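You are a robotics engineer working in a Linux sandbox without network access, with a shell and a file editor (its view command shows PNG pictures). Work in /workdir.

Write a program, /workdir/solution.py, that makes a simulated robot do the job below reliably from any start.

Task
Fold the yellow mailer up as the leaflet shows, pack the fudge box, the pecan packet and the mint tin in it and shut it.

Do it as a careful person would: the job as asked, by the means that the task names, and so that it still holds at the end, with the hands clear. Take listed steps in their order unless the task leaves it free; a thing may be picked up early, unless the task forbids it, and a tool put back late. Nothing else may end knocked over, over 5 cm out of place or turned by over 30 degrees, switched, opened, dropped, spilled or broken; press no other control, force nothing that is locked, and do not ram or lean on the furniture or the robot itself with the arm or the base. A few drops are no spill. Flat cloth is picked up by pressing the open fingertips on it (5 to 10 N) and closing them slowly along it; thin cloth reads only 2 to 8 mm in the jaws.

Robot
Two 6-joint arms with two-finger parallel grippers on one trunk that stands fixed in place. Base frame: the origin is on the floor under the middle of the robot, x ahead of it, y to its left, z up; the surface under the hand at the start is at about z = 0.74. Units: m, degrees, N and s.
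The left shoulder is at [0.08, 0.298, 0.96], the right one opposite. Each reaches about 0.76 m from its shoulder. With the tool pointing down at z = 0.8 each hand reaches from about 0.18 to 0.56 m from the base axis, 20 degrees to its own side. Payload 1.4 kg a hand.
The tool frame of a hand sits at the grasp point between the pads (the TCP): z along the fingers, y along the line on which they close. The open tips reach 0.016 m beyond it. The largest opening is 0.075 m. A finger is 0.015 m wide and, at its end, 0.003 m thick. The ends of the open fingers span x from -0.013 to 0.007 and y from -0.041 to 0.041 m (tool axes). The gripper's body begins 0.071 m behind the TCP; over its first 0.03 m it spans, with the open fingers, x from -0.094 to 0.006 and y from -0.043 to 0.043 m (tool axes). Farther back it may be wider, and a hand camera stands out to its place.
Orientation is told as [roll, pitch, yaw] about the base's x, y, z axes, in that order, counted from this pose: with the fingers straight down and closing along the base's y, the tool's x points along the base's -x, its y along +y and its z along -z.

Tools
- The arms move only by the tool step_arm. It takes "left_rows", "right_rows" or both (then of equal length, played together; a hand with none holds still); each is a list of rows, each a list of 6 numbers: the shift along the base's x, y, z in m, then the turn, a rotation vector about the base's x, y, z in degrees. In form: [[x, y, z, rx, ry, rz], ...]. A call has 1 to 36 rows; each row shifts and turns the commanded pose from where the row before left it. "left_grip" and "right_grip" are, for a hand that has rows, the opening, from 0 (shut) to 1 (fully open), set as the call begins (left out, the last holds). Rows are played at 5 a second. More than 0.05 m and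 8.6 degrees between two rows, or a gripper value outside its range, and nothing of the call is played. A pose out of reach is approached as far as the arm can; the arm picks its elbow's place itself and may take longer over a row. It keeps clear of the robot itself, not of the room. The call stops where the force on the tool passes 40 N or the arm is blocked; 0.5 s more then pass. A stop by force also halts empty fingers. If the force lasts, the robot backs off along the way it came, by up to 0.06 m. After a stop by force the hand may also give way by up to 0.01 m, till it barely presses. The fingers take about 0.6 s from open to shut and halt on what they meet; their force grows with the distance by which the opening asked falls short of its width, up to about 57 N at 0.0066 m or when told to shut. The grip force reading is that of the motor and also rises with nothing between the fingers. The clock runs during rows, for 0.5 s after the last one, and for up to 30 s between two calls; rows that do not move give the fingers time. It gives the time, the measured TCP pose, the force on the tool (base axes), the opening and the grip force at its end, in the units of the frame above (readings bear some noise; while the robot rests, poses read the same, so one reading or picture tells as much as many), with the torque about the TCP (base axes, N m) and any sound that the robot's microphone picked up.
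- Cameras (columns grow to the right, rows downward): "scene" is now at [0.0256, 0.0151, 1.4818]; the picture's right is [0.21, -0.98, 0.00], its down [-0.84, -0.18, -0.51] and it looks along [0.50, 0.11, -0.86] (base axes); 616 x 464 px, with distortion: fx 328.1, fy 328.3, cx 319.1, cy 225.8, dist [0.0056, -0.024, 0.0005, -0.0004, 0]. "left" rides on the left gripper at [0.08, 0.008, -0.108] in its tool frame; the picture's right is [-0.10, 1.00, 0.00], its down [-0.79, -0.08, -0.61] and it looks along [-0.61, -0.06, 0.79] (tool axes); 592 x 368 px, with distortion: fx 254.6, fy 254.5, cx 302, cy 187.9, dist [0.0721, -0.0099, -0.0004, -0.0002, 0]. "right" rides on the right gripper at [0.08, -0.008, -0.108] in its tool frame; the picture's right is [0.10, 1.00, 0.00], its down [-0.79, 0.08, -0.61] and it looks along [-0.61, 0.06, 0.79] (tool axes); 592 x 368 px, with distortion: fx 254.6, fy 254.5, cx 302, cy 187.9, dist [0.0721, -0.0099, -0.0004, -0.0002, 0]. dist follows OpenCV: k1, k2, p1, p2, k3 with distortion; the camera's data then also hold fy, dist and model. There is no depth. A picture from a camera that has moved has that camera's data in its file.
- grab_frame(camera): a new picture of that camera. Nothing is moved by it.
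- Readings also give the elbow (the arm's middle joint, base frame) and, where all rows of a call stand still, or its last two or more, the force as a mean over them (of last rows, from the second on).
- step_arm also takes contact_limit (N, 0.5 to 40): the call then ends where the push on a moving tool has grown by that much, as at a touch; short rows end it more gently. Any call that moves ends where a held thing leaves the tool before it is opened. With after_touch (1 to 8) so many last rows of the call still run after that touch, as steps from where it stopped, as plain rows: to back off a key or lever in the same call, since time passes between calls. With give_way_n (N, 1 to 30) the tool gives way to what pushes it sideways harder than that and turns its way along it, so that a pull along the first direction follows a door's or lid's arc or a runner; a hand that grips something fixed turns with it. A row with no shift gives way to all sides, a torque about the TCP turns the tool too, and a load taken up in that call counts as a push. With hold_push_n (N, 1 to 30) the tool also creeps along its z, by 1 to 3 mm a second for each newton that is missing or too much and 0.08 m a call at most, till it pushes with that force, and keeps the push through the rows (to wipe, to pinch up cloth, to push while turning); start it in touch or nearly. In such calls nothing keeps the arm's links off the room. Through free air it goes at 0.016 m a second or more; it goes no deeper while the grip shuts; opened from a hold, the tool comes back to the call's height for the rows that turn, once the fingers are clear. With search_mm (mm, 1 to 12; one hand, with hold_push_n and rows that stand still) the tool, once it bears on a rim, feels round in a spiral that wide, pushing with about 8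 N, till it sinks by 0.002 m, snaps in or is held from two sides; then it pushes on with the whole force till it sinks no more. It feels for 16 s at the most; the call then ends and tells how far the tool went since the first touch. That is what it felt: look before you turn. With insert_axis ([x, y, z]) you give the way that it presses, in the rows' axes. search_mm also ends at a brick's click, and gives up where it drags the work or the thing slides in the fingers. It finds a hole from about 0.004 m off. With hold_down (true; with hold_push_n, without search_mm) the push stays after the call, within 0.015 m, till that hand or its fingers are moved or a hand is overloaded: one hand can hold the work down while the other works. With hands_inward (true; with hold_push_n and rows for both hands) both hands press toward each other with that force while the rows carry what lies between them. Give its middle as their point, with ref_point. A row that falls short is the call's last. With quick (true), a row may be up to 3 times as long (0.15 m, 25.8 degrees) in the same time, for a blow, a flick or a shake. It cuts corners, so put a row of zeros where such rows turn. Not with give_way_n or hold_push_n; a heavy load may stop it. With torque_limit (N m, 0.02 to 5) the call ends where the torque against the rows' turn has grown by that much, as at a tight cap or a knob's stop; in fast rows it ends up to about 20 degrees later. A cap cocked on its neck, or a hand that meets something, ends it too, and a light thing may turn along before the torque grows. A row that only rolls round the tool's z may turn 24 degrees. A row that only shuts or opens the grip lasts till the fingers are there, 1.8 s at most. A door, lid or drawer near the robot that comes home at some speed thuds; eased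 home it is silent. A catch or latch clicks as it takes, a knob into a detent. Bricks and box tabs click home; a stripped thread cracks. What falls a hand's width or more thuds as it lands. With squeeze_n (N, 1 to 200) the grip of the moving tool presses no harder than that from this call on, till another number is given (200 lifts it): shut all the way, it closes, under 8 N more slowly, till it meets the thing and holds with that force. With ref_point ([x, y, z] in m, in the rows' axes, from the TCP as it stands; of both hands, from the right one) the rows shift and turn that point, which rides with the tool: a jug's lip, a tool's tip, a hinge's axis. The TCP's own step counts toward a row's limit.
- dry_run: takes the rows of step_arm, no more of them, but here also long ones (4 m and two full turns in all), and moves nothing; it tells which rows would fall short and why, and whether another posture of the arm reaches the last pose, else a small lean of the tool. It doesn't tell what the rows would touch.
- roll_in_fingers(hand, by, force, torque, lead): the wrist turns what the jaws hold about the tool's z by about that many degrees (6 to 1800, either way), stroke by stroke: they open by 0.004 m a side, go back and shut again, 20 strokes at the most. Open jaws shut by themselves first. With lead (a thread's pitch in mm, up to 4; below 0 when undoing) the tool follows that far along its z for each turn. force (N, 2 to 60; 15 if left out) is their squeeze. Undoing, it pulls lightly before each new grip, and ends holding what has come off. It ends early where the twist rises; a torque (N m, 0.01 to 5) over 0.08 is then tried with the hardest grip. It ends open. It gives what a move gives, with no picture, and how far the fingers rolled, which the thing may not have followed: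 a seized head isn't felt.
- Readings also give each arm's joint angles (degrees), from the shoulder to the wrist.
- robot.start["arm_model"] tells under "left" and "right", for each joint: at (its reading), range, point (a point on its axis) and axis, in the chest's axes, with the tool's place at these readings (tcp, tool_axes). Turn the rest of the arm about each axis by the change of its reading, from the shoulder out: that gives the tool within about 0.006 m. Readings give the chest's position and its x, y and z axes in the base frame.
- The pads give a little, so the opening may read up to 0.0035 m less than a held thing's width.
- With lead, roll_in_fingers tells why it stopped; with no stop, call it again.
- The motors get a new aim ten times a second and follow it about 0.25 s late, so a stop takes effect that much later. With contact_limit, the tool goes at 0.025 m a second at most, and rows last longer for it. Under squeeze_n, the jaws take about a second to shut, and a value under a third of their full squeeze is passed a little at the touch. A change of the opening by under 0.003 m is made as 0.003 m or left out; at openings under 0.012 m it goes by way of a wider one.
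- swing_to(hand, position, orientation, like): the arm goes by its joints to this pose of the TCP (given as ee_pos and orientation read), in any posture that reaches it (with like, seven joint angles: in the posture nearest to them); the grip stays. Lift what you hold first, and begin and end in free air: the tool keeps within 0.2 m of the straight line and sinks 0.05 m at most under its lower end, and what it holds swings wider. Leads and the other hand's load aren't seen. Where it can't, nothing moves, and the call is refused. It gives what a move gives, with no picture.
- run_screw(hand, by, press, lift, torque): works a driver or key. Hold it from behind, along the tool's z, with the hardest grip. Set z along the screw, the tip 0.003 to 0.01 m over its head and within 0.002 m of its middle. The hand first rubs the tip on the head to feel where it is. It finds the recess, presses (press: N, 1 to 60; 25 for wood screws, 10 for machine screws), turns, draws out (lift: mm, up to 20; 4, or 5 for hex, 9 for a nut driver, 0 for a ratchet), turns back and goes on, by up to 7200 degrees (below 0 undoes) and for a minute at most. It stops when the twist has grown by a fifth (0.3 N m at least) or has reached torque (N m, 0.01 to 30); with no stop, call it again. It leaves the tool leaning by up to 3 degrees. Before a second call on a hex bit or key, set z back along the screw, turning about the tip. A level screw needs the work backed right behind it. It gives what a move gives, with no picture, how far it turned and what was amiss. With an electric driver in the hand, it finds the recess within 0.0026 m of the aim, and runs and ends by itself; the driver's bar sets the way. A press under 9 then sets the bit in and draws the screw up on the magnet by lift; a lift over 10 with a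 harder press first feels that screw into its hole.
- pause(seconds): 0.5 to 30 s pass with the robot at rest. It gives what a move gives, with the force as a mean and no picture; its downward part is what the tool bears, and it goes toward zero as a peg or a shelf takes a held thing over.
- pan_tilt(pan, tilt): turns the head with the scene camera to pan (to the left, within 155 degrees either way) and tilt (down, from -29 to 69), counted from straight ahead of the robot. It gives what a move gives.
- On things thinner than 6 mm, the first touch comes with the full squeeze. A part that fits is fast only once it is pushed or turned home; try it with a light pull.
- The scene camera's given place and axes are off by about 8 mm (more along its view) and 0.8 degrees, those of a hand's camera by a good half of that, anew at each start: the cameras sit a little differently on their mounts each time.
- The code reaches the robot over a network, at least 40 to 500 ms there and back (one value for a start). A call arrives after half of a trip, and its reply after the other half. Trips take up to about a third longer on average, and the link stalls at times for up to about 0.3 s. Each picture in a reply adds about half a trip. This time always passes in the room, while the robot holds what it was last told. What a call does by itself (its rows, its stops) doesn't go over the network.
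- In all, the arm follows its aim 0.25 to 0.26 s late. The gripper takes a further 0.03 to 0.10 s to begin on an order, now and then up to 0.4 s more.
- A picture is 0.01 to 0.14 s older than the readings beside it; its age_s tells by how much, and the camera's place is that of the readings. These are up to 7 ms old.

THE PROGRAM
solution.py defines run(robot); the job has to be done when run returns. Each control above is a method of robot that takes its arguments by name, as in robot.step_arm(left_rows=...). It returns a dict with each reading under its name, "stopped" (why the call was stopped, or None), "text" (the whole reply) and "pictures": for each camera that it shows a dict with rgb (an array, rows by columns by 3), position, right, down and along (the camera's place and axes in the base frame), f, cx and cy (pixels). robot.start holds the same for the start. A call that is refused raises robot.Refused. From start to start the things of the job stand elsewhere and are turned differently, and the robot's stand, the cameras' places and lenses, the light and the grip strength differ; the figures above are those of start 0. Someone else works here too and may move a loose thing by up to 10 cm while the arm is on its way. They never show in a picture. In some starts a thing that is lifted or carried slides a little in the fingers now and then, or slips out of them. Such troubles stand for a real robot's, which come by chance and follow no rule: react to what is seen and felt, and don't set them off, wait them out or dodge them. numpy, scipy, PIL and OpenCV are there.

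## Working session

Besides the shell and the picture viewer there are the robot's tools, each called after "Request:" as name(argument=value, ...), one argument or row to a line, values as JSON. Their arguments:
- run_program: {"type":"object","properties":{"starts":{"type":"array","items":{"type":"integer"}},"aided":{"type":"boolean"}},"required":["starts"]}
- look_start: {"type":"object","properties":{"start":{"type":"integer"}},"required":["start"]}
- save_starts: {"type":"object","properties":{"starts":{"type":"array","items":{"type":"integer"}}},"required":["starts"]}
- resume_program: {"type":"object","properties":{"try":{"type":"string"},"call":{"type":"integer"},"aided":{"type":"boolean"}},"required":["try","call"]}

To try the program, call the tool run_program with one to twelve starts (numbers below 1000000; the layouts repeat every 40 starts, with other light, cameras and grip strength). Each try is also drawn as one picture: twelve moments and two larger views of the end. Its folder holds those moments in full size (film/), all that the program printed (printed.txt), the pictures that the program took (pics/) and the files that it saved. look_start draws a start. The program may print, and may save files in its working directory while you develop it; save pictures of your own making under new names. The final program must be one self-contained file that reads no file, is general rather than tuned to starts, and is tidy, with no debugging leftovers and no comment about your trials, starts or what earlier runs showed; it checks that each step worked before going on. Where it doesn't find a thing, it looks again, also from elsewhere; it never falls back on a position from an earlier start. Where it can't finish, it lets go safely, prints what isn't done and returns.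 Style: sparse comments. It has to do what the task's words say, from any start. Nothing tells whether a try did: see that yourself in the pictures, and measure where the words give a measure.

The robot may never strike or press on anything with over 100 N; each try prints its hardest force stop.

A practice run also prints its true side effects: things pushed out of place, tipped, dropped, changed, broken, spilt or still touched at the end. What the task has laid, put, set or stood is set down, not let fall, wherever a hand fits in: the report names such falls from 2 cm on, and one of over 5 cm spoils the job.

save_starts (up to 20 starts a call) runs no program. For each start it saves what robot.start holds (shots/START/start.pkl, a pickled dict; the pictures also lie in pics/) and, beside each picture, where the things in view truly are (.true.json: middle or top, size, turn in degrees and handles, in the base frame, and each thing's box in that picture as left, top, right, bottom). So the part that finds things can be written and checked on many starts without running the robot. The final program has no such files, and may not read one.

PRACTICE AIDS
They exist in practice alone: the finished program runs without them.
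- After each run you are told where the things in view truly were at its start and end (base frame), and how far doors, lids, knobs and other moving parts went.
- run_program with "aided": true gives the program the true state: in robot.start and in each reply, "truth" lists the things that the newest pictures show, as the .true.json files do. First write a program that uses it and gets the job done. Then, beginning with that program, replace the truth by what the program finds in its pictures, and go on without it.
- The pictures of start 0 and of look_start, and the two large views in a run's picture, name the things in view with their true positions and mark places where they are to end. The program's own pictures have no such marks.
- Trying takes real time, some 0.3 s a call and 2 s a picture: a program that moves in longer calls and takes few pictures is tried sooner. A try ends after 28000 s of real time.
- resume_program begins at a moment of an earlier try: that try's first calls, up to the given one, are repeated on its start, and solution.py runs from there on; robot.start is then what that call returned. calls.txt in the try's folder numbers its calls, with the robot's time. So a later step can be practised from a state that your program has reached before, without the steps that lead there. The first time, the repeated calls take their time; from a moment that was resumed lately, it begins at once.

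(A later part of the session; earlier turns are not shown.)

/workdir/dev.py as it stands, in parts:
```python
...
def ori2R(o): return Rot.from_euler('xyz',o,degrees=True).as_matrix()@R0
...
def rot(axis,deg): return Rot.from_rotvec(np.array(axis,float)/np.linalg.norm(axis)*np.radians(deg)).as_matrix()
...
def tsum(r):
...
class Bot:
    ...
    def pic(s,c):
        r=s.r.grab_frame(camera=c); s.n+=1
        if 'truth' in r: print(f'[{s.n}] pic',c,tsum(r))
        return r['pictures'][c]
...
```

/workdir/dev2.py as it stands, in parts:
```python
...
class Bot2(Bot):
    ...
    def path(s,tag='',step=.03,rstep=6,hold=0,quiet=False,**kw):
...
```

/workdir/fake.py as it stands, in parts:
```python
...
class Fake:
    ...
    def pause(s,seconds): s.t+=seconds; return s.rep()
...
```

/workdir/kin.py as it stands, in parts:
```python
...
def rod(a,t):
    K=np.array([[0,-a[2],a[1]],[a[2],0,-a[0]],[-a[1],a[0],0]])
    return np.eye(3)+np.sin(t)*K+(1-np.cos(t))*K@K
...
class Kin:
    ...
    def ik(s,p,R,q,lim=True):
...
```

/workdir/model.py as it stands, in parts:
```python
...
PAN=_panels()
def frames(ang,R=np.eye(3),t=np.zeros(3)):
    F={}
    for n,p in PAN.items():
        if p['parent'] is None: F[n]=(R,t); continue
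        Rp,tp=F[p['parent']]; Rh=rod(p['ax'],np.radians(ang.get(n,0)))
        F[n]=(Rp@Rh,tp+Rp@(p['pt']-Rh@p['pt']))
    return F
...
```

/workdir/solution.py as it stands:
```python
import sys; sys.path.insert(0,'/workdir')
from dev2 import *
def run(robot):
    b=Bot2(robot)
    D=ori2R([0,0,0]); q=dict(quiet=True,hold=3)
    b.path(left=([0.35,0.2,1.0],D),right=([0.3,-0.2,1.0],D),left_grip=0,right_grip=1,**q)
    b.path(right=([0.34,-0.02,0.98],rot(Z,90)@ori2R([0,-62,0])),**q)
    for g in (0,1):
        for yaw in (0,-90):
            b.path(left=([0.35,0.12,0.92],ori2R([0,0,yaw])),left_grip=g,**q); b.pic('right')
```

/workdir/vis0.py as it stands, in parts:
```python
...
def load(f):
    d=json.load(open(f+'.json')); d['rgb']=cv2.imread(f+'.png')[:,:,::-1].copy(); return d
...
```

View /workdir/tmp/m.png

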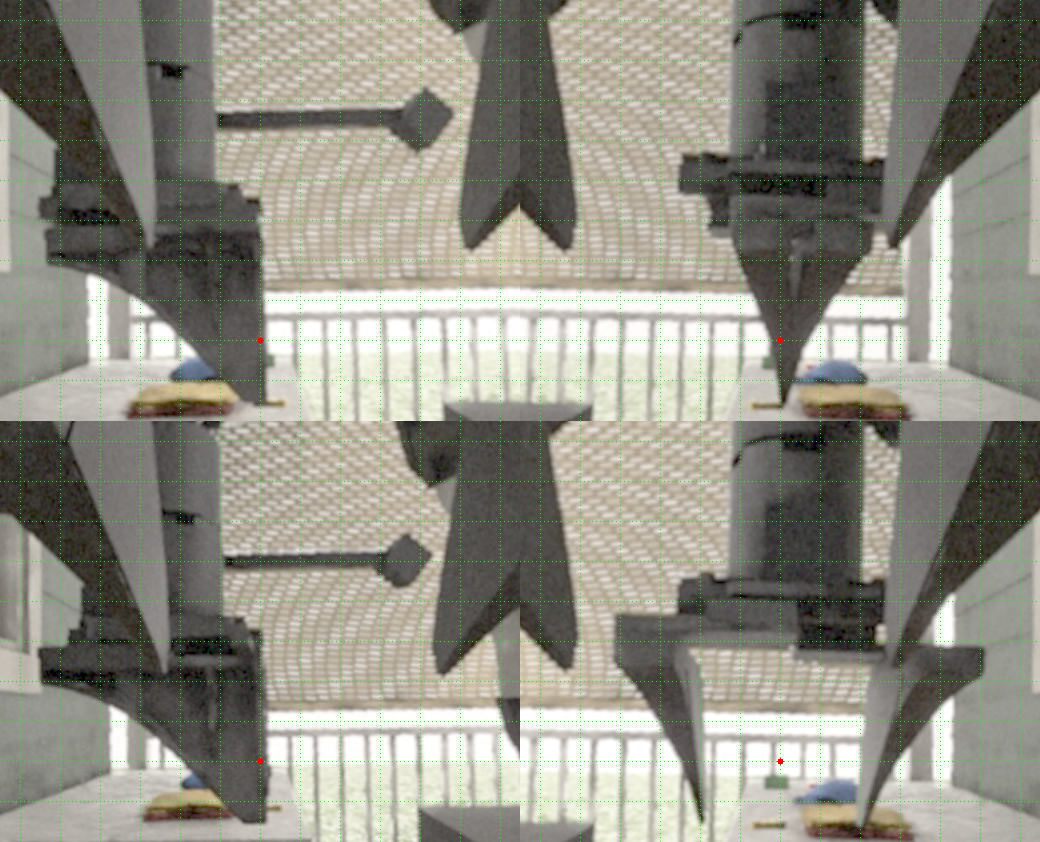

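```bash
cd /workdir; for r in 006 009; do echo "== $r"; cat runs/${r}*/solution.py; cut -c1-170 runs/${r}*/printed.txt | head -32; done
```

```text
== 006
import sys; sys.path.insert(0,'/workdir')
from dev2 import *
def run(robot):
    b=Bot2(robot)
    D=ori2R([0,0,0])
    b.path('away',left=([0.3,0.3,0.9],D),right=([0.35,-0.1,0.9],D),left_grip=0,right_grip=0)
    RL=rot(X,-12)@D
    b.path('up',left=([0.397,0.35,0.77],RL),right=([0.40,0.05,0.77],rot(X,10)@D),hold=2)
    b.path('down',right=([0.40,0.05,0.741],None),left=([0.397,0.35,0.741],None),step=.01,hold=2)
    for f in (2,4,6,8,10,12):
        b.path('press',right=(None,None,[0,0,-f]),hold=3)
    b.pic('left')
    for i in range(5):
        b.path('slide',left=(b.dtip('left')-[0,0.003,0],None))
    b.pic('left')
    b.path('push',left=(None,None,[0,-2,0]))
    for i in range(8):
        b.path('lift',left=(b.dtip('left')+[0,0,0.002],None))
    b.pic('left');b.pic('scene')
[1] away l[295.1 299.4 899.3] e[4.9 0.6 0.7] F[0.1, -0.5, 1.5] r[ 348.4 -102.4  897. ] e[1.6 2.4 3. ] F[-0.7, -0.3, 0.5]  | M[0.4, 0.108, 0.741] y-89 t0  | 
[2] up l[398.6 351.6 768.9] e[-1.6 -1.6  1.1] F[-1.4, -0.3, 0.4] r[399.7  49.3 768.6] e[0.3 0.7 1.4] F[-1.6, -1.2, 0.1]  | M[0.4, 0.108, 0.741] y-89 t0  | 
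[3] down l[395.1 350.3 740.2] e[ 1.9 -0.3  0.8] F[-0.4, 0.4, 0.5] r[399.7  50.2 743.6] e[ 0.3 -0.2 -2.6] F[0.8, 0.2, 3.1]  | M[0.4, 0.108, 0.741] y-89 t0  | 
[4] press r[399.6  50.  743.3] e[ 0.4 -0.  -2.3] F[-0.1, -1.3, 4.8]  | M[0.4, 0.108, 0.741] y-89 t0  | 
[5] press r[399.7  49.4 742.9] e[ 0.3  0.6 -1.9] F[-0.2, -1.4, 6.9]  | M[0.4, 0.108, 0.741] y-89 t0  | 
[6] press r[399.5  49.1 742.6] e[ 0.5  0.9 -1.6] F[0.9, -1.5, 9.0]  | M[0.4, 0.108, 0.741] y-89 t0  | 
[7] press r[399.3  48.7 742.3] e[ 0.7  1.3 -1.3] F[0.6, -1.1, 12.1]  | M[0.4, 0.108, 0.741] y-89 t0  | 
[8] press r[399.2  48.5 742.1] e[ 0.8  1.5 -1.1] F[0.8, -2.9, 14.6]  | M[0.4, 0.108, 0.741] y-89 t0  | 
[9] press r[399.2  48.2 741.8] e[ 0.8  1.8 -0.8] F[0.5, -0.8, 15.3]  | M[0.4, 0.108, 0.741] y-89 t0  | 
[10] pic left M[0.4, 0.108, 0.741] y-89 t0 
[11] slide l[394.7 348.  739.5] e[ 2.3 -1.   1.5] F[2.0, 2.7, 2.6]  | M[0.4, 0.108, 0.741] y-89 t0  | 
[12] slide l[394.9 347.7 739.7] e[ 2.1 -3.7  1.3] F[1.4, 1.7, 2.9]  | M[0.4, 0.108, 0.741] y-89 t0  | 
[13] slide l[395.6 342.8 739.7] e[ 1.4 -1.8  1.3] F[2.2, 1.7, 2.4]  | M[0.4, 0.108, 0.741] y-89 t0  | 
[14] slide l[395.9 341.9 739.7] e[ 1.1 -3.9  1.3] F[1.3, 2.7, -0.4]  | M[0.4, 0.108, 0.741] y-89 t0  | 
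[15] slide l[396.1 339.6 739.7] e[ 0.9 -4.6  1.3] F[1.4, 1.4, -0.2]  | M[0.4, 0.108, 0.741] y-89 t0  | 
[16] pic left M[0.4, 0.108, 0.741] y-89 t0 
[17] push l[395.4 336.  739.7] e[ 1.6 -1.   1.3] F[0.7, 3.2, -0.3]  | M[0.4, 0.108, 0.741] y-89 t0  | 
[18] lift l[394.8 335.6 740.2] e[ 2.2 -0.6  2.8] F[1.4, 4.1, -0.2]  | M[0.4, 0.108, 0.741] y-89 t0  | 
[19] lift l[394.7 335.7 740.4] e[ 2.3 -0.7  4.6] F[-0.1, 3.0, -1.0]  | M[0.4, 0.108, 0.741] y-89 t0  | 
[20] lift l[394.8 335.8 742.3] e[ 2.2 -0.8  4.7] F[-0.9, 2.7, -1.2]  | M[0.4, 0.108, 0.741] y-89 t0  | 
[21] lift l[395.1 335.6 746.7] e[ 1.9 -0.6  2.3] F[-0.3, 2.2, -0.5]  | M[0.4, 0.108, 0.741] y-89 t0 lo=2  | 
[22] lift l[395.1 335.8 748.2] e[ 1.9 -0.8  2.8] F[-0.6, 2.5, -0.3]  | M[0.4, 0.108, 0.741] y-89 t0 lo=2 lt=1  | 
[23] lift l[395.  335.8 749. ] e[ 2.  -0.8  4. ] F[-0.1, 2.3, -1.8]  | M[0.4, 0.108, 0.741] y-89 t0 lo=3 lt=1 li=1  | 
[24] lift l[395.  335.4 751.2] e[ 2.  -0.4  3.8] F[0.1, 2.8, -1.7]  | M[0.4, 0.108, 0.741] y-89 t0 lo=3 lt=2 li=1  | 
[25] lift l[394.9 335.6 753. ] e[ 2.1 -0.6  4. ] F[0.0, 1.9, -1.5]  | M[0.4, 0.108, 0.741] y-89 t0 lo=4 lt=2 li=2  | 
[26] pic left M[0.4, 0.108, 0.741] y-89 t0 lo=4 lt=2 li=2 
[27] pic scene M[0.4, 0.108, 0.741] y-89 t0 lo=4 lt=2 li=2 
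== 009
import sys; sys.path.insert(0,'/workdir')
from dev2 import *
def run(robot):
    b=Bot2(robot,('006',9))
    D=ori2R([0,0,0])
    def P(a,r): return np.array([0.397,0.2014+r*np.cos(np.radians(a)),0.7415+r*np.sin(np.radians(a))])
    b.pic('scene')
    for g,tilt in ((1,6),(1,15),(0,3),(0,12)):
        R=rot(X,-tilt)@D
        off=-R@np.array([0,.0375*g,0])
        q=dict(quiet=True)
        b.path(left=(b.dtip('left')+[0,0,.02],None,[0,0,0]),**q)
        b.path(left=(np.array([0.397,0.345,0.76])+off,R,[0,0,0]),left_grip=g,hold=2,**q)
        b.path(left=(np.array([0.397,0.345,0.739])+off,R,[0,0,-1]),step=.01,hold=1,**q)
        b.path(f'push {g} {tilt}',left=(np.array([0.397,0.333,0.739])+off,R,[0,-3,-1]),step=.004,hold=1)
        b.path('arc',left=[(P(a,.1325)+off,None,[0,-3,0]) for a in (3,7,12,17)],step=.02)
        for i in range(2): b.pause(3)
        b.path(left=(b.dtip('left')+[0,0.02,0],None,[0,0,0]),**q)
        b.pause(1)
[10] pic scene M[0.4, 0.108, 0.741] y-89 t0 
[14] push 1 6 l[393.3 296.7 742.9] e[ 3.7 -1.   0.1] F[0.4, 3.6, 2.8]  | M[0.4, 0.108, 0.741] y-89 t0  | 
[15] arc l[393.6 290.6 781.8] e[3.4 0.2 2.3] F[0.0, 2.6, -1.2]  | M[0.4, 0.108, 0.741] y-89 t0 lo=10 lt=7 li=6  | 
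[16] pause  | M[0.4, 0.108, 0.741] y-89 t0 lo=10 lt=7 li=6  | 
[17] pause  | M[0.4, 0.108, 0.741] y-89 t0 lo=10 lt=7 li=7  | 
[19] pause  | M[0.4, 0.108, 0.741] y-89 t0  | 
[23] push 1 15 l[395.2 297.3 749.5] e[ 1.8 -0.6 -0.8] F[1.2, 4.3, 1.8]  | M[0.4, 0.108, 0.741] y-89 t0  | 
[24] arc l[394.8 290.9 789.4] e[2.2 1.  0.5] F[-0.8, 3.1, -1.2]  | M[0.4, 0.108, 0.741] y-89 t0 lo=10 lt=8 li=7  | 
[25] pause  | M[0.4, 0.108, 0.741] y-89 t0 lo=10 lt=8 li=7  | 
[26] pause  | M[0.4, 0.108, 0.741] y-89 t0 lo=10 lt=8 li=8  | 
[28] pause  | M[0.4, 0.108, 0.741] y-89 t0  | 
[32] push 0 3 l[394.8 337.7 739.4] e[ 2.2 -4.7 -0.4] F[1.6, 4.3, 3.0]  | M[0.4, 0.108, 0.741] y-89 t0  | 
[33] arc l[394.8 330.  777.6] e[ 2.2 -1.9  2.6] F[-0.7, 2.5, -1.2]  | M[0.4, 0.108, 0.741] y-89 t0 lo=10 lt=7 li=6  | 
[34] pause  | M[0.4, 0.108, 0.741] y-89 t0 lo=10 lt=7 li=7  | 
[35] pause  | M[0.4, 0.108, 0.741] y-89 t0 lo=10 lt=8 li=7  | 
[37] pause  | M[0.4, 0.108, 0.741] y-89 t0  | 
[41] push 0 12 l[394.8 335.5 739.5] e[ 2.2 -2.5 -0.5] F[1.0, 5.4, 2.7]  | M[0.4, 0.108, 0.741] y-89 t0  | 
[42] arc l[394.1 328.7 778.7] e[ 2.9 -0.6  1.5] F[-0.5, 3.8, -1.0]  | M[0.4, 0.108, 0.741] y-89 t0 lo=9 lt=9 li=8  | 
[43] pause  | M[0.4, 0.108, 0.741] y-89 t0 lo=9 lt=9 li=8  | 
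[44] pause  | M[0.4, 0.108, 0.741] y-89 t0 lo=10 lt=9 li=8  | 
[46] pause  | M[0.4, 0.108, 0.741] y-89 t0  | 
```

```bash
cd /workdir; for r in 010 011; do echo "== $r"; sed -n '4,40p' runs/${r}*/solution.py; cut -c1-130 runs/${r}*/printed.txt | sed 's/M\[0.4, 0.108, 0.741\] y-89 t0//' | grep -v pic | head -40; done
```

```text
== 010
    b=Bot2(robot,('009',33))
    D=ori2R([0,0,0])
    def P(a,r): return np.array([0.397,0.2014+r*np.cos(np.radians(a)),0.7415+r*np.sin(np.radians(a))])
    b.pic('scene')
    b.path('arc',left=[(P(a,.1325),None,[0,-3,0]) for a in (22,27,32)])
    b.path('in',left=(P(32,.11),None,[0,0,0]),step=.01)
    b.path('in',left=(P(28,.085),rot(X,-35)@D,[0,0,0]),step=.01)
    b.pic('left');b.pic('scene')
    for a in (45,60,75,90,105,120):
        b.path(left=(P(35,.055),None),step=.01,quiet=True)
        b.path('arc',left=(P(a,.055),None),step=.01,hold=2)
        b.path('back',left=(P(12,.08),None),step=.01)
    b.pic('left');b.pic('scene')
    b.pause(10);b.pause(30)
[35] arc l[395.1 314.7 809.6] e[ 1.9 -0.9  2.1] F[0.1, 2.4, -0.5]  |  lo=21 lt=12 li=10  | 
[36] in l[395.3 314.1 802.1] e[  1.7 -19.4  -2.3] F[0.0, 4.2, 2.6]  |  lo=12 lt=19 li=15  | 
[37] in l[395.  292.1 778.6] e[  2.  -15.7   2.8] F[-1.7, 1.4, 1.0]  |  lo=12 lt=34 li=13  | 
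[41] arc l[396.4 260.  777.9] e[  0.6 -19.7   2.5] F[0.7, 8.4, 2.9]  |  lo=29 lt=39 li=7  | 
[42] back l[396.4 284.6 755.5] e[ 0.6 -4.9  2.6] F[-2.3, -0.9, 0.8]  |  lo=21 lt=28 li=8  | 
[44] arc l[395.1 238.2 784.9] e[ 1.9 -9.3  4.2] F[2.2, 3.9, 1.1]  |  lo=53 lt=19 li=4  | 
[45] back l[396.7 282.8 755.6] e[ 0.3 -3.1  2.5] F[-2.2, -0.5, 0.9]  |  lo=28 lt=21 li=5  | 
[47] arc l[394.9 219.3 789. ] e[ 2.1 -3.7  5.6] F[1.8, 2.6, 0.0]  |  lo=70 lt=17 li=4  | 
[48] back l[396.8 279.9 757.9] e[ 0.2 -0.3  0.2] F[-1.1, -0.9, 0.2]  |  lo=32 lt=19 li=4  | 
[50] arc l[395.3 205.8 789.5] e[ 1.7 -4.4  7. ] F[1.3, 1.5, -2.3]  |  lo=85 lt=14 li=2  | 
[51] back l[397.9 280.8 758.6] e[-0.9 -1.2 -0.5] F[-1.7, -0.8, -0.3]  |  lo=40 lt=18 li=4  | 
[53] arc l[395.7 189.7 788.8] e[ 1.3 -2.6  5.8] F[1.0, 1.6, -0.9]  |  lo=104 lt=19 li=4  | 
[54] back l[398.8 279.6 757.6] e[-1.8  0.   0.5] F[-2.5, -1.0, 1.2]  |  lo=50 lt=19 li=4  | 
[56] arc l[394.9 177.5 783.4] e[ 2.1 -3.6  5.7] F[1.0, 0.7, -1.2]  |  lo=119 lt=19 li=4  | 
[57] back l[399.5 279.3 758.1] e[-2.5  0.4  0.1] F[-0.8, -0.1, 0.6]  |  lo=59 lt=19 li=4  | 
[60] pause  |  lo=59 lt=19 li=4  | 
[61] pause  |  lo=59 lt=19 li=4  | 
== 011
    b=Bot2(robot,('010',56))
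    D=ori2R([0,0,0])
    def P(a,r): return np.array([0.397,0.2014+r*np.cos(np.radians(a)),0.7415+r*np.sin(np.radians(a))])
    b.pic('scene')
    b.pause(20)
    b.path('back',left=(P(25,.08),None),step=.01)
    for i in range(2):
        b.path('arc',left=[(P(a,.055),None) for a in (60,90,120)],step=.01,hold=2)
        b.path('back',left=[(P(a,.055),None) for a in (90,60,30)],step=.01)
    b.path('r',right=(None,None,[0,0,0]),quiet=True)
    b.path('r',right=[(b.dtip('right')+[0,0,.02],None),([0.40,0.02,0.76],rot(X,35)@D),([0.40,0.02,0.742],None,[0,0,-8])])
    b.pic('scene')
    for A in (140,160,175):
        b.path('arc',left=[(P(a,.05),rot(X,-10)@D) for a in (60,90,120,135,A)],step=.01,hold=2)
        b.pic('scene')
        b.path('back',left=[(P(a,.055),None) for a in (135,120,90,60,40)],step=.01)
    b.pic('scene')
    b.pause(20)
[58] pause  |  lo=119 lt=19 li=4  | 
[59] back l[398.9 274.3 775. ] e[-1.9 -0.4  0.4] F[-2.3, -0.2, 0.3]  |  lo=70 lt=19 li=4  | 
[60] arc l[392.7 175.9 783.3] e[ 4.3 -2.   5.8] F[-0.4, 0.6, 0.2]  |  lo=120 lt=19 li=4  | 
[61] back l[398.  249.  767.3] e[-1.   0.   1.7] F[-0.9, 0.0, 1.8]  |  lo=70 lt=19 li=4  | 
[62] arc l[395.5 176.  785. ] e[ 1.5 -2.1  4.1] F[1.4, 0.5, 0.7]  |  lo=119 lt=19 li=4  | 
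[63] back l[399.2 249.2 767.5] e[-2.2 -0.2  1.5] F[-1.7, -0.8, 0.8]  |  lo=70 lt=19 li=4  | 
[65] r r[393.5   9.5 737.9] e[ 6.5 10.5  4.1] F[-0.2, -3.5, 10.6]  |  lo=70 lt=19 li=4  | 
[67] arc l[397.8 167.6 773.3] e[-0.8 -4.5  0.3] F[-1.4, 1.7, 0.5]  |  lo=137 lt=19 li=4  | 
[69] back l[395.  241.6 778.9] e[ 2.  2. -2.] F[0.0, 0.3, 2.8]  |  lo=60 lt=34 li=11  | 
[70] arc l[396.  164.2 770.6] e[  1.   -9.8 -12. ] F[-2.7, 3.8, 9.0]  |  lo=141 lt=19 li=4  | 
[72] back l[394.2 242.2 779.4] e[ 2.8  1.3 -2.5] F[0.2, -0.9, 3.2]  |  lo=60 lt=33 li=10  | 
[73] arc l[395.1 163.3 769.2] e[  1.9 -11.7 -23.3] F[-1.6, 5.4, 18.9]  |  lo=142 lt=19 li=4  | 
[75] back l[394.  244.1 774.9] e[ 3.  -0.5  1.9] F[0.6, 0.5, 1.5]  |  lo=82 lt=19 li=4  | 
[77] pause  | M[0.401, 0.109, 0.741] y-89 t0 lo=82 lt=19 li=4  | 
```

```bash
cd /workdir; cat > solution.py <<'E'
import sys; sys.path.insert(0,'/workdir')
from dev2 import *
def run(robot):
    b=Bot2(robot,('011',77))
    D=ori2R([0,0,0]); q=dict(quiet=True)
    def P(a,r): return np.array([0.397,0.2014+r*np.cos(np.radians(a)),0.7415+r*np.sin(np.radians(a))])
    b.pic('scene')
    b.path(left=[(P(40,.12),None),(P(70,.19),None),(P(110,.16),rot(X,20)@D),(P(115,.11),None)],**q)
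    for A,t in ((50,0),(20,0),(3,0),(3,10)):
        b.path('arc',left=[(P(a,.11),rot(X,20)@D) for a in (90,70,50,30,10,3) if a>=A],step=.02,hold=2)
        if t: b.pause(t)
        b.path('back',left=[(P(a,.11),None) for a in (30,50,70,90,105) if a>=A],step=.02,hold=2)
    b.pause(10)
E
```

```text
(no output)
```

Request:
resume_program(
  try="011_start0",
  call=77,
  aided=true,
)

```text
start 0: the program ran to its end; ended at 221 s after 12 calls; force stops 0; side effects: care box right side is still touched; picture: runs/015_start0/film.png
truly, at the start (base frame, m): yellow mailer middle [0.4, 0.108, 0.741], turned -89.0 degrees; fudge box middle [0.301, 0.407, 0.749], turned -158.0 degrees; yellow mailer inside top [0.404, 0.108, 0.743], turned -89.0 degrees; pecan packet middle [0.553, 0.327, 0.748], turned -106.0 degrees; mint tin middle [0.438, -0.321, 0.748], turned 178.0 degrees; yellow mailer right front ear middle [0.317, -0.007, 0.741], turned to -0.0 degrees (shut 90.0, open 0.0); yellow mailer left front ear middle [0.313, 0.22, 0.741], turned to -0.0 degrees (shut 90.0, open 0.0); yellow mailer right outer wall middle [0.402, -0.018, 0.741], turned to -0.0 degrees (shut 90.0, open 0.0); yellow mailer front wall middle [0.314, 0.106, 0.741], turned to 0.0 degrees (shut 90.0, open 0.0); yellow mailer right wall top middle [0.403, -0.054, 0.741], turned to 0.0 degrees (shut 90.0, open 0.0); yellow mailer left wall top middle [0.398, 0.27, 0.741], turned to 0.0 degrees (shut 90.0, open 0.0); yellow mailer right inner wall middle [0.403, -0.089, 0.741], turned to 0.0 degrees (shut 90.0, open 0.0); yellow mailer left inner wall middle [0.397, 0.305, 0.741], turned to 0.0 degrees (shut 90.0, open 0.0); yellow mailer left outer wall middle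 [0.398, 0.234, 0.741], turned to -0.0 degrees (shut 90.0, open 0.0); yellow mailer left back ear middle [0.483, 0.223, 0.741], turned to 0.0 degrees (shut 90.0, open 0.0); yellow mailer right back ear middle [0.487, -0.004, 0.741], turned to 0.0 degrees (shut 90.0, open 0.0)
truly, at the end (base frame, m): yellow mailer middle [0.401, 0.11, 0.741], turned -89.0 degrees; fudge box middle [0.301, 0.407, 0.749], turned -158.0 degrees; yellow mailer inside top [0.405, 0.11, 0.743], turned -89.0 degrees; pecan packet middle [0.553, 0.327, 0.748], turned -106.0 degrees; mint tin middle [0.438, -0.321, 0.748], turned 178.0 degrees; yellow mailer right outer wall middle [0.402, -0.016, 0.741], turned to 0.0 degrees (shut 90.0, open 0.0); yellow mailer right wall top middle [0.403, -0.052, 0.741], turned to 0.0 degrees (shut 90.0, open 0.0); yellow mailer right front ear middle [0.317, -0.005, 0.742], turned to 0.4 degrees (shut 90.0, open 0.0); yellow mailer right inner wall middle [0.403, -0.087, 0.742], turned to -0.0 degrees (shut 90.0, open 0.0); yellow mailer right back ear middle [0.487, -0.003, 0.742], turned to 0.4 degrees (shut 90.0, open 0.0); yellow mailer front wall middle [0.315, 0.109, 0.742], turned to 0.0 degrees (shut 90.0, open 0.0); yellow mailer left outer wall middle [0.4, 0.235, 0.75], turned to 15.5 degrees (shut 90.0, open 0.0); yellow mailer left wall top middle [0.4, 0.269, 0.76], turned to 11.5 degrees (shut 90.0, open 0.0); yellow mailer back wall middle [0.488, 0.111, 0.741], turned to 0.0 degrees (shut 90.0, open 0.0); yellow mailer left front ear middle [0.315, 0.223, 0.742], turned to 0.0 degrees (shut 90.0, open 0.0); yellow mailer left inner wall middle [0.399, 0.3, 0.777], turned to 1.4 degrees (shut 90.0, open 0.0)
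truly, parts that move: yellow mailer right front ear turns from 90 (shut) to 0 (open) degrees: -0 at the start, -0 to 0.4 on the way, 0.4 at the end; yellow mailer left front ear turns from 90 (shut) to 0 (open) degrees: -0 at the start, -0 to -0 on the way, 0 at the end; yellow mailer right outer wall turns from 90 (shut) to 0 (open) degrees: -0 at the start, -0 to -0 on the way, 0 at the end; yellow mailer front wall turns from 90 (shut) to 0 (open) degrees: 0 at the start, 0 to 0 on the way, 0 at the end; yellow mailer right wall top turns from 90 (shut) to 0 (open) degrees: 0 at the start, 0 to 0 on the way, 0 at the end; yellow mailer left wall top turns from 90 (shut) to 0 (open) degrees: 0 at the start, 0 to 33.8 on the way, 11.5 at the end; yellow mailer right inner wall turns from 90 (shut) to 0 (open) degrees: 0 at the start, 0 to 0 on the way, -0 at the end; yellow mailer left inner wall turns from 90 (shut) to 0 (open) degrees: 0 at the start, -1.1 to 10.6 on the way, 1.4 at the end
[78] pic scene M[0.401, 0.109, 0.741] y-89 t0 lo=82 lt=19 li=4 
[80] arc l[393.9 273.  822. ] e[ 3.1 -0.9  3.7] F[1.6, -0.9, -0.7]  | M[0.401, 0.109, 0.741] y-89 t0 lo=41 lt=14 li=2  | 
[81] back l[397.  170.8 847.7] e[0.  2.1 0.1] F[-2.6, 1.3, 0.4]  | M[0.401, 0.109, 0.741] y-89 t0 lo=62 lt=14 li=2  | 
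[82] arc l[393.8 296.3 795.2] e[3.2 0.4 1.3] F[0.3, -0.1, 0.6]  | M[0.401, 0.109, 0.741] y-89 t0 lo=23 lt=13 li=2  | 
[83] back l[396.2 171.3 847.9] e[ 0.8  1.7 -0.1] F[-2.5, 1.8, -0.3]  | M[0.401, 0.109, 0.741] y-89 t0 lo=45 lt=14 li=2  | 
[84] arc l[392.8 312.7 747.9] e[ 4.2 -1.4 -0.6] F[-0.5, -0.2, 1.9]  | M[0.401, 0.109, 0.741] y-89 t0 lt=6  | 
[85] back l[396.7 172.4 846.5] e[0.3 0.5 1.3] F[-1.9, 1.3, -0.3]  | M[0.401, 0.109, 0.741] y-89 t0 lo=20 lt=13 li=1  | 
[86] arc l[391.8 313.5 746.8] e[ 5.2 -2.3  0.5] F[-0.4, -1.2, 1.3]  | M[0.401, 0.109, 0.742] y-89 t0 lt=5 li=-1  | 
[87] pause  | M[0.401, 0.11, 0.742] y-89 t0 lt=4 li=-1  | 
[88] back l[394.5 171.3 848.7] e[ 2.5  1.6 -1. ] F[-2.5, 1.0, -0.3]  | M[0.401, 0.11, 0.741] y-89 t0 lo=16 lt=12 li=1  | 
[89] pause  | M[0.401, 0.11, 0.741] y-89 t0 lo=16 lt=12 li=1  |
```

```bash
cd /workdir; cat > geo.py <<'E'
import numpy as np, pickle, cv2
from kin import *
from model import PAN, frames
TIP=np.array([-0.002,0,0.016])
def sdf(P,tip,R,w=0):
    t=(P-tip)@R+TIP; x,y,u=t[...,0],np.abs(t[...,1]),.016-t[...,2]
    xs=-np.interp(u,[0,.055,.072],[.010,.055,.105]); th=np.interp(u,[0,.03,.05,.075,.095],[.002,.0095,.018,.035,.04])
    m=np.maximum
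    f=m(m(m(x-.004,(xs-x)*.78),m((y-w/2-th)*.93,w/2-y)),m(-u,u-.095))
    b=m(m(m(x-.006,-.1-x),y-.048),m(.085-u,u-.125))
    c=m(np.hypot(x+.044,y)-.035,m(.11-u,u-.24))
    cam=np.sqrt((x-.083)**2+y**2+(u-.128)**2)-.022
    st=m(np.hypot(y,u-.128)-.006,m(-x,x-.083))
    return np.minimum.reduce([f,b,c,cam,st])
def cloud(w=0):
    g=np.stack(np.meshgrid(np.arange(-.11,.11,.004),np.arange(-.084,.085,.004),np.arange(-.228,.017,.004),indexing='ij'),-1).reshape(-1,3)
    d=sdf(g,TIP,np.eye(3),w); return g[(d<=0.0005)&(d>-.004)]-TIP
_C={}
def pts(tip,R,w=0):
    if w not in _C: _C[w]=cloud(w)
    return tip+_C[w]@R.T
def _grid(poly):
    lo,hi=poly.min(0),poly.max(0); o=[]
    for x in np.arange(lo[0]+.001,hi[0],.004):
        for y in np.arange(lo[1]+.001,hi[1],.004):
            if cv2.pointPolygonTest((poly*1e3).astype(np.float32),(x*1e3,y*1e3),False)>=0: o.append((x,y,0))
    for a,b in zip(poly,np.roll(poly,-1,0)):
        n=int(np.linalg.norm(b-a)/.002)+1; o+=[(*(a+(b-a)*k/n),0) for k in range(n)]
    return np.array(o)
G={n:_grid(p['poly']) for n,p in PAN.items()}
def clear(ang,tip,R,w=0,names=None):
    F=frames(ang,t=np.array([0,0,.00135])); return {n:sdf(G[n]@F[n][0].T+F[n][1],tip,R,w).min()*1e3-1.35 for n in names or PAN}
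def hand(el,az,c=(0,-1,0),s=1):
    e,a=np.radians([el,az]); m=np.array([s,1,1]); z=-np.array([np.cos(e)*np.cos(a),np.cos(e)*np.sin(a),np.sin(e)])*m
    x=np.array(c,float)*m; x-=z*(x@z); x/=np.linalg.norm(x); return np.array([x,np.cross(z,x),z]).T
st=pickle.load(open('/workdir/shots/0/start.pkl','rb')); KK={1:Kin(st,'right'),-1:Kin(st,'left')}
RM=np.array([[0,1,0],[-1,0,0],[0,0,1.]])
def reach(tip,R,s=1,M=(.38,0,.74)):
    K=KK[s]; Rb=RM@R; p=RM@tip+M-Rb@TIP; best=None
    for q0 in (np.radians([0,40,80,40,90,0]),np.radians([-s*10,40,60,40,90+s*40,0]),np.radians([-s*10,40,60,40,90-s*40,0])):
        q,e=K.ik(p,Rb,q0)
        if e<1e-4: return np.degrees(np.minimum(q-K.lim[:,0],K.lim[:,1]-q).min()),np.degrees(q).round()
    return -99,None
E
cat > tmp/s1.py <<'E'
import sys; sys.path.insert(0,'/workdir')
from geo import *
for th in (0,15,30,50,70,90,110,135):
    res=[]
    t=np.radians(th); r=.04
    tip=np.array([.093 if th==0 else .082,.054+r*np.cos(t)+.005*np.sin(t),max(.002,r*np.sin(t)-.005*np.cos(t))])
    for el in (28,35,42,50):
      for az in (-40,-25,-10,5,20):
        for sp in (-60,-30,0,30,60,90):
            R=hand(el,az); R=R@rod(np.array([0,0,1.]),np.radians(sp))
            zt=pts(tip,R); zt=zt[np.linalg.norm(zt-tip,axis=1)>.05][:,2].min()*1e3
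            if zt<8: continue
            cw=min(clear({'B':th},tip,R,names=['rw','L']).values())
            if cw<2: continue
            for be in range(90,-1,-5):
                if clear({'B':th,'rbe':be},tip,R,names=['rbe'])['rbe']<-1: break
            m,q=reach(tip,R)
            if m>3: res.append((be,el,az,sp,round(zt),round(cw),round(m)))
    res.sort(); print(th,res[:7])
E
python3 tmp/s1.py
```

```text
0 [(55, 35, -10, 0, 13, 11, 37), (55, 35, 5, 0, 9, 12, 33), (55, 42, -10, 0, 20, 11, 43), (55, 42, 5, 0, 16, 12, 40), (60, 35, -25, 0, 13, 13, 45), (65, 50, -10, 0, 25, 11, 51), (65, 50, 5, 0, 20, 12, 48)]
15 [(90, 35, -40, 0, 18, 9, 49), (90, 35, -40, 30, 11, 13, 45), (90, 35, -25, -30, 9, 10, 47), (90, 35, -25, 0, 16, 10, 46), (90, 35, -10, -30, 17, 5, 38), (90, 35, -10, 0, 16, 7, 37), (90, 42, -40, -30, 15, 12, 54)]
30 [(90, 28, -40, 0, 15, 11, 35), (90, 28, -25, 0, 14, 8, 41), (90, 35, -40, -30, 10, 12, 48), (90, 35, -40, 0, 28, 10, 49), (90, 35, -40, 30, 21, 15, 46), (90, 35, -25, -30, 20, 7, 48), (90, 35, -25, 0, 26, 7, 46)]
50 [(90, 28, -40, 0, 27, 7, 36), (90, 28, -40, 30, 14, 19, 32), (90, 28, -25, -30, 16, 3, 42), (90, 28, -25, 0, 26, 3, 41), (90, 35, -40, -60, 9, 6, 44), (90, 35, -40, -30, 22, 6, 46), (90, 35, -40, 0, 40, 4, 47)]
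70 [(90, 28, -40, 30, 23, 16, 31), (90, 28, -25, 30, 11, 11, 40), (90, 35, -40, 30, 41, 12, 42), (90, 35, -40, 60, 9, 13, 17), (90, 35, -25, 30, 28, 5, 45), (90, 42, -40, 60, 26, 11, 23), (90, 42, -25, 60, 16, 2, 29)]
90 [(0, 28, 20, -30, 39, 2, 18), (0, 28, 20, 0, 25, 9, 16), (0, 35, 20, 0, 36, 6, 23), (0, 42, 20, 0, 47, 5, 28), (0, 42, 20, 30, 20, 10, 29), (0, 42, 20, 60, 10, 10, 32), (0, 42, 20, 90, 10, 3, 32)]
110 [(0, 28, 20, -60, 20, 14, 26), (0, 28, 20, -30, 38, 17, 23), (0, 28, 20, 0, 25, 12, 21), (0, 35, 5, -30, 52, 5, 34), (0, 35, 20, -60, 40, 9, 32), (0, 35, 20, -30, 50, 12, 29), (0, 35, 20, 0, 35, 11, 28)]
135 [(0, 28, 5, 0, 27, 14, 26), (0, 28, 20, -60, 13, 21, 27), (0, 28, 20, -30, 31, 16, 27), (0, 28, 20, 0, 17, 13, 27), (0, 35, -10, 30, 14, 12, 37), (0, 35, 5, -60, 25, 13, 34), (0, 35, 5, -30, 44, 11, 34)]
```

```bash
cd /workdir; cat > tmp/s1.py <<'E'
import sys; sys.path.insert(0,'/workdir')
from geo import *
AZ=(-30,-20,-10,0,10,20,30)
print('az',AZ)
for th in (0,20,40,60,80,100,135):
    t=np.radians(th); r=.042
    tip=np.array([.093 if th==0 else .086,.054+r*np.cos(t)+.006*np.sin(t),max(.002,r*np.sin(t)-.005*np.cos(t))])
    for el in (12,20,28,36):
        o=f'{th:3d} el{el} '
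        for az in AZ:
            R=hand(el,az)
            zt=pts(tip,R); zt=zt[np.linalg.norm(zt-tip,axis=1)>.05][:,2].min()*1e3
            cw=min(clear({'B':th},tip,R,names=['rw','L']).values())
            c=[clear({'B':th,'rbe':be},tip,R,names=['rbe'])['rbe'] for be in range(0,91,5)]
            be=5*next((i for i in range(19) if min(c[i:])>=min(0,c[-1])-1),18)
            m,q=reach(tip,R)
            o+=f'| z{zt:3.0f} w{cw:3.0f} e{be:2d} r{m:3.0f}'
        if zt>-5: print(o)
E
python3 tmp/s1.py
```

```text
az (-30, -20, -10, 0, 10, 20, 30)
 20 el36 | z 23 w  9 e65 r 50| z 22 w  8 e60 r 43| z 22 w  5 e55 r 38| z 21 w -3 e55 r 35| z 15 w-11 e50 r 34| z  7 w-17 e50 r  9| z -0 w-18 e50 r-99
 40 el28 | z 22 w  7 e60 r 45| z 22 w  4 e50 r 36| z 22 w -6 e45 r 30| z 22 w-11 e40 r 27| z 15 w-15 e30 r 26| z  8 w-17 e25 r-99| z  1 w-19 e20 r-99
 40 el36 | z 36 w  4 e65 r 50| z 36 w  1 e60 r 43| z 36 w-15 e50 r 38| z 35 w-18 e45 r 35| z 28 w-18 e40 r 34| z 21 w-18 e35 r 12| z 13 w-21 e30 r-99
 60 el20 | z 18 w 14 e50 r 30| z 18 w 14 e40 r 30| z 18 w 13 e30 r 23| z 19 w  8 e20 r 19| z 14 w  4 e10 r 18| z  8 w  2 e 0 r-99| z  2 w -1 e 0 r-99
 60 el28 | z 32 w  5 e55 r 45| z 32 w  3 e45 r 37| z 32 w -0 e35 r 30| z 33 w -3 e25 r 27| z 26 w -5 e15 r 26| z 19 w -7 e 5 r  6| z 12 w -7 e 0 r-99
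 60 el36 | z 47 w-10 e60 r 51| z 46 w-11 e50 r 43| z 46 w-13 e40 r 38| z 45 w-14 e30 r 35| z 39 w-15 e20 r 34| z 31 w-15 e10 r 16| z 24 w-11 e 0 r-99
 80 el12 | z 11 w 18 e40 r  9| z 11 w 19 e30 r 24| z 12 w 19 e15 r 17| z 12 w 17 e 5 r 11| z  8 w 17 e 0 r 11| z  5 w 17 e 0 r-99| z  1 w 19 e 0 r-99
 80 el20 | z 25 w 14 e45 r 28| z 25 w 12 e30 r 31| z 25 w  9 e20 r 23| z 25 w  8 e 5 r 19| z 20 w  8 e 0 r 18| z 15 w  8 e 0 r-99| z  9 w 14 e 0 r-99
 80 el28 | z 39 w  1 e45 r 45| z 39 w  2 e30 r 37| z 39 w  1 e20 r 30| z 39 w -1 e10 r 27| z 33 w -1 e 0 r 26| z 26 w  6 e 0 r 12| z 19 w  9 e 0 r-99
 80 el36 | z 53 w-13 e50 r 49| z 53 w-11 e35 r 43| z 53 w-10 e20 r 38| z 52 w-10 e10 r 35| z 46 w -6 e 0 r 34| z 38 w  3 e 0 r 21| z 30 w  6 e 0 r-99
100 el12 | z 13 w 14 e30 r  6| z 13 w 14 e20 r 21| z 13 w 15 e10 r 17| z 14 w 17 e 0 r 11| z 10 w 18 e 0 r 11| z  7 w 18 e 0 r-99| z  3 w 18 e 0 r-99
100 el20 | z 27 w  5 e30 r 26| z 27 w  5 e20 r 31| z 27 w  6 e10 r 23| z 27 w 10 e 0 r 19| z 22 w 14 e 0 r 18| z 16 w 15 e 0 r  5| z 11 w 15 e 0 r-99
100 el28 | z 41 w -5 e30 r 42| z 41 w -3 e15 r 37| z 41 w -2 e10 r 31| z 41 w  6 e 0 r 27| z 34 w 10 e 0 r 26| z 27 w 11 e 0 r 18| z 20 w 12 e 0 r-99
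100 el36 | z 55 w-17 e25 r 46| z 55 w-13 e15 r 44| z 55 w -3 e 5 r 38| z 54 w  4 e 0 r 35| z 47 w  7 e 0 r 34| z 40 w  9 e 0 r 25| z 32 w 11 e 0 r  2
135 el20 | z 18 w  5 e20 r 19| z 18 w 11 e10 r 31| z 18 w 13 e 5 r 23| z 18 w 13 e 0 r 19| z 13 w 12 e 0 r 18| z  7 w 12 e 0 r 15| z  2 w 11 e 0 r-99
135 el28 | z 32 w  6 e10 r 36| z 32 w 11 e 5 r 37| z 32 w 12 e 0 r 31| z 32 w 13 e 0 r 27| z 25 w 13 e 0 r 26| z 18 w 12 e 0 r 26| z 11 w 12 e 0 r  2
135 el36 | z 46 w  7 e 0 r 39| z 46 w 11 e 0 r 44| z 46 w 12 e 0 r 38| z 45 w 13 e 0 r 35| z 38 w 13 e 0 r 34| z 31 w 13 e 0 r 33| z 23 w 13 e 0 r 14
```

```bash
cd /workdir; cat > core.py <<'E'
import re

import cv2
import numpy as np
from scipy.spatial.transform import Rotation

LEFT, RIGHT = 'left', 'right'
HANDS = (LEFT, RIGHT)
OTHER = {LEFT: RIGHT, RIGHT: LEFT}
SIGN = {LEFT: -1, RIGHT: 1}
X, Y, Z = np.eye(3)
DOWN = np.diag([-1., 1., -1.])
TIP = np.array([-.002, 0, .016])
JOINTS = [0, 1, 3, 4, 5, 6]
FRICTION = np.radians([.28, 1.05, .82, .7, .7, .75])
STIFFNESS = np.array([80, 80, 80, 10, 10, 10.])


class Trouble(Exception):
    pass


class OutOfReach(Trouble):
    pass


def cos(deg):
    return np.cos(np.radians(deg))


def sin(deg):
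    return np.sin(np.radians(deg))


def wrap(deg, period=360):
    return (deg + period / 2) % period - period / 2


def unit(v):
    return np.asarray(v, float) / np.linalg.norm(v)


def rotation(v):
    return cv2.Rodrigues(np.asarray(v, float))[0]


def turn(axis, deg):
    return rotation(np.radians(deg) * np.asarray(axis, float))


def rotvec(R):
    v = np.array([R[2, 1] - R[1, 2], R[0, 2] - R[2, 0], R[1, 0] - R[0, 1]]) / 2
    s = np.linalg.norm(v)
    return v if s < 1e-9 else v * np.arctan2(s, (np.trace(R) - 1) / 2) / s


class Arm:
    """Kinematics of one arm, and the aim that it was last given."""

    def __init__(self, start, name):
        model = start['arm_model'][name]
        C, origin = np.array(start['chest axes']).T, np.array(start['chest position'])
        self.name = name
        self.q0 = np.radians(np.array(model['at'])[JOINTS])
        self.low, self.high = np.radians(np.array(model['range'])[JOINTS]).T
        self.points = np.array(model['point'])[JOINTS] @ C.T + origin
        self.axes = [unit(C @ a) for a in np.array(model['axis'])[JOINTS]]
        self.R0 = Rotation.from_matrix(C @ np.array(model['tool_axes']).T).as_matrix()
        self.tip0 = C @ model['tcp'] + origin + self.R0 @ TIP
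        self.command = self.pose(start)
        self.q, self.drag, self.force = self.joints(start), np.zeros(6), np.zeros(3)

    def pose(self, reply):
        R = Rotation.from_euler('xyz', reply[self.name + '_orientation'], degrees=True).as_matrix() @ DOWN
        return np.array(reply[self.name + '_ee_pos']), R

    def joints(self, reply):
        p, R = self.pose(reply)
        seed = np.radians(np.array(reply[self.name + '_joint angles'])[JOINTS])
        return self.solve(p + R @ TIP, R, seed)[0]

    def chain(self, q):
        R, t, axes, points = np.eye(3), np.zeros(3), [], []
        for axis, point, angle in zip(self.axes, self.points, q - self.q0):
            axes.append(R @ axis)
            points.append(R @ point + t)
            R = R @ rotation(axis * angle)
            t = points[-1] - R @ point
        tip = R @ self.tip0 + t
        return tip, R @ self.R0, np.array(axes), np.cross(axes, tip - points)

    def place(self, q=None):
        return self.chain(self.q if q is None else q)[:2]

    def solve(self, tip, R, q):
        for _ in range(50):
            p, Rq, axes, levers = self.chain(q)
            error = np.r_[tip - p, .2 * rotvec(R @ Rq.T)]
            if error @ error < 1e-10:
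                break
            J = np.hstack([levers, .2 * axes])
            dq = np.linalg.solve(J @ J.T + 1e-5 * np.eye(6), J @ error)
            q = np.clip(q + dq * min(1, .4 / np.abs(dq).max()), self.low, self.high)
        return q, np.linalg.norm(error)

    def posture(self, tip, R):
        for seed in (self.q, np.radians([0, 40, 80, 40, 90, 0]), np.radians([0, 40, 60, 40, 90 + 40 * SIGN[self.name], 0])):
            q, error = self.solve(tip, R, seed)
            if error < 5e-4:
                return q
        raise OutOfReach(f'the {self.name} hand cannot reach {np.round(tip, 3)}')

    def aim(self, q, drag, force):
        """The TCP command that holds posture q against the joints' friction and pushes with this force."""
        q = q + FRICTION * drag + self.chain(q)[3] @ force / STIFFNESS
        tip, R = self.place(np.clip(q, self.low + .002, self.high - .002))
        return tip - R @ TIP, R


class Body:
    """Moves the fingertips along waypoints (tip, axes, force); None keeps what was."""

    def __init__(self, robot):
        self.robot = robot
        self.reply = robot.start
        self.arm = {h: Arm(robot.start, h) for h in HANDS}

    def call(self, name, **args):
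        self.reply = getattr(self.robot, name)(**args)
        return self.reply

    def tip(self, hand):
        arm = self.arm[hand]
        return arm.place(arm.joints(self.reply))[0]

    def trace(self, hand, waypoints, step):
        arm = self.arm[hand]
        q, (tip, R), force, track = arm.q, arm.place(), arm.force, []
        for waypoint in waypoints:
            goal = [old if new is None else np.array(new, float) for new, old in zip(list(waypoint) + [None] * 2, (tip, R, force))]
            swing = rotvec(goal[1] @ R.T)
            n = int(max(np.linalg.norm(goal[0] - tip) / step, np.linalg.norm(swing) / .1, np.linalg.norm(goal[2] - force) / 3) - .01) + 1
            for u in np.arange(1, n + 1) / n:
                q, error = arm.solve(tip + u * (goal[0] - tip), rotation(u * swing) @ R, q)
                if error > 1e-3:
                    raise OutOfReach(f'the {hand} hand cannot reach {np.round(goal[0], 3)}')
                track.append((q, force + u * (goal[2] - force)))
            tip, R, force = goal
        return track

    def move(self, hand, *waypoints, step=.03, hold=0, **options):
        return self.play({hand: self.trace(hand, waypoints, step)}, hold, **{(f'{hand}_grip' if k == 'grip' else k): v for k, v in options.items()})

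    def swing(self, hand, tip, R):
        """The way to a pose by the joints, as a track."""
        arm = self.arm[hand]
        goal = arm.posture(tip, R)
        start, R0 = arm.place()
        n = int(max(np.abs(goal - arm.q).max() / .13, np.linalg.norm(tip - start) / .04, np.linalg.norm(rotvec(R @ R0.T)) / .12)) + 1
        return [(arm.q + (goal - arm.q) * k / n, np.zeros(3)) for k in range(1, n + 1)]

    def play(self, tracks, hold=0, **options):
        length = max(map(len, tracks.values())) + hold
        states = {h: [(self.arm[h].q, self.arm[h].drag, self.arm[h].force, self.arm[h].command)] for h in tracks}
        for i in range(length):
            new = {}
            for h, track in tracks.items():
                q, force = track[min(i, len(track) - 1)]
                last = states[h][-1]
                drag = np.clip(last[1] + (q - last[0]) / np.radians(.15), -1, 1)
                p, R = self.arm[h].aim(q, drag, force)
                new[h] = q, drag, force, p - last[3][0], rotvec(R @ last[3][1].T)
            parts = int(max(max(np.linalg.norm(s[3]) / .049, np.linalg.norm(s[4]) / .146) for s in new.values())) + 1
            for h, (q, drag, force, shift, swing) in new.items():
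                for _ in range(parts):
                    p, R = states[h][-1][3]
                    states[h].append((q, drag, force, (p + shift / parts, rotation(swing / parts) @ R)))
        count = len(next(iter(states.values()))) - 1
        for first in range(0, count, 36):
            last = min(first + 36, count)
            for h, track in states.items():
                poses = [s[3] for s in track[first:last + 1]]
                options[h + '_rows'] = [np.r_[b[0] - a[0], np.degrees(rotvec(b[1] @ a[1].T))].tolist() for a, b in zip(poses, poses[1:])]
                arm = self.arm[h]
                arm.q, arm.drag, arm.force, arm.command = track[last]
            self.call('step_arm', **options)
            if self.reply['stopped']:
                raise Trouble(self.reply['stopped'])
        return self.reply
E
cat > dbg.py <<'E'
import sys,pickle,glob
from core import *
from dev import tsum
np.set_printoptions(precision=4,suppress=True,linewidth=200)
def readlog(d):
    f=open(glob.glob(f'/workdir/runs/{d}*/log.pkl')[0],'rb'); o=[]
    while True:
        try: o.append(pickle.load(f))
        except EOFError: return o
class Dbg:
    def dinit(s,resume=None):
        s.n=0; s.log=open('log.pkl','wb')
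        if resume:
            for e in readlog(resume[0]):
                if e['n']<=resume[1]: last=e; pickle.dump(e,s.log)
            s.__dict__.update(last['d']); s.n=resume[1]
            if 'truth' in s.robot.start: s.reply=dict(s.reply,truth=s.robot.start['truth'])
    def call(s,name,**a):
        r=super().call(name,**a); s.n+=1
        d={k:v for k,v in s.__dict__.items() if k not in('robot','log','n')}; d['reply']={k:v for k,v in r.items() if k!='pictures'}
        pickle.dump(dict(n=s.n,name=name,args=a,d=d),s.log); s.log.flush()
        ex=' '.join(l for l in r['text'].split('\n') if not l.startswith(('time','left_','right_','chest','head','left joints','right joints')))
        if ex.strip() and name!='grab_frame': print(f'  <{s.n}>',ex[:200])
        return r
    def say(s,tag,*hs):
        o=f'[{s.n}] {tag} '
        for h in hs:
            t=s.tip(h); e=s.arm[h].place()[0]-t; F=np.array(s.reply[h+'_force'])
            if hasattr(s,'R'): t,e,F=s.R.T@(t-s.t),s.R.T@e,s.R.T@F
            o+=f'{h[0]}{np.round(t*1e3).astype(int)} e{np.round(e*1e3).astype(int)} F{np.round(F).astype(int)} '
        print(o,'|',tsum(s.reply))
    def truthframe(s):
        for t in s.reply.get('truth',[]):
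            if t['name']=='yellow mailer': s.t=np.array([*t['centre'][:2],.74]); s.R=turn(Z,t['yaw'])
E
cat > solution.py <<'E'
import sys; sys.path.insert(0,'/workdir')
from dbg import *
class B(Dbg,Body): pass
def run(robot):
    b=B(robot); b.dinit()
    b.play({LEFT:b.swing(LEFT,np.array([.25,.45,1.]),DOWN@turn(Y,20)),RIGHT:b.swing(RIGHT,np.array([.25,-.45,1.]),DOWN@turn(Y,20))})
    b.call('grab_frame',camera='scene'); b.say('pic')
    h=RIGHT
    b.play({h:b.swing(h,np.array([.42,.108,.8]),DOWN)})
    b.move(h,([.42,.108,.745],),step=.015)
    b.move(h,([.42,.108,.742],None,[0,0,-6]),hold=2); b.say('press',h)
    b.move(h,([.40,0,.742],),step=.012,hold=2); b.say('drag',h)
    for a in (20,40,20,0):
        b.move(h,(None,turn(Z,a)@DOWN),hold=3); b.say(f'rot{a}',h)
    b.move(h,(None,None,[0,0,-1.5]),hold=2); b.say('light',h)
    for a in (20,40,20,0):
        b.move(h,(None,turn(Z,a)@DOWN),hold=3); b.say(f'rot{a}',h)
    b.move(h,([.40,0,.78],None,[0,0,0])); b.say('up',h)
E
python3 fake.py | tail -3
```

```text
Traceback (most recent call last):
  File "/workdir/fake.py", line 26, in <module>
    os.chdir('/workdir/tmp'); f=Fake(int(sys.argv[1]) if len(sys.argv)>1 else 0); runpy.run_path('/workdir/solution.py')['run'](f); print('ok t',f.t)
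                                                                                  ~~~~~~~~~~~~~~~~~~~~~~~~~~~~~~~~~~~~~~~~~~~~~^^^
  File "/workdir/solution.py", line 6, in run
    b.play({LEFT:b.swing(LEFT,np.array([.25,.45,1.]),DOWN@turn(Y,20)),RIGHT:b.swing(RIGHT,np.array([.25,-.45,1.]),DOWN@turn(Y,20))})
                 ~~~~~~~^^^^^^^^^^^^^^^^^^^^^^^^^^^^^^^^^^^^^^^^^^^^^
  File "/workdir/core.py", line 157, in swing
    goal = arm.posture(tip, R)
  File "/workdir/core.py", line 111, in posture
    raise OutOfReach(f'the {self.name} hand cannot reach {np.round(tip, 3)}')
core.OutOfReach: the left hand cannot reach [0.25 0.45 1.  ]
```

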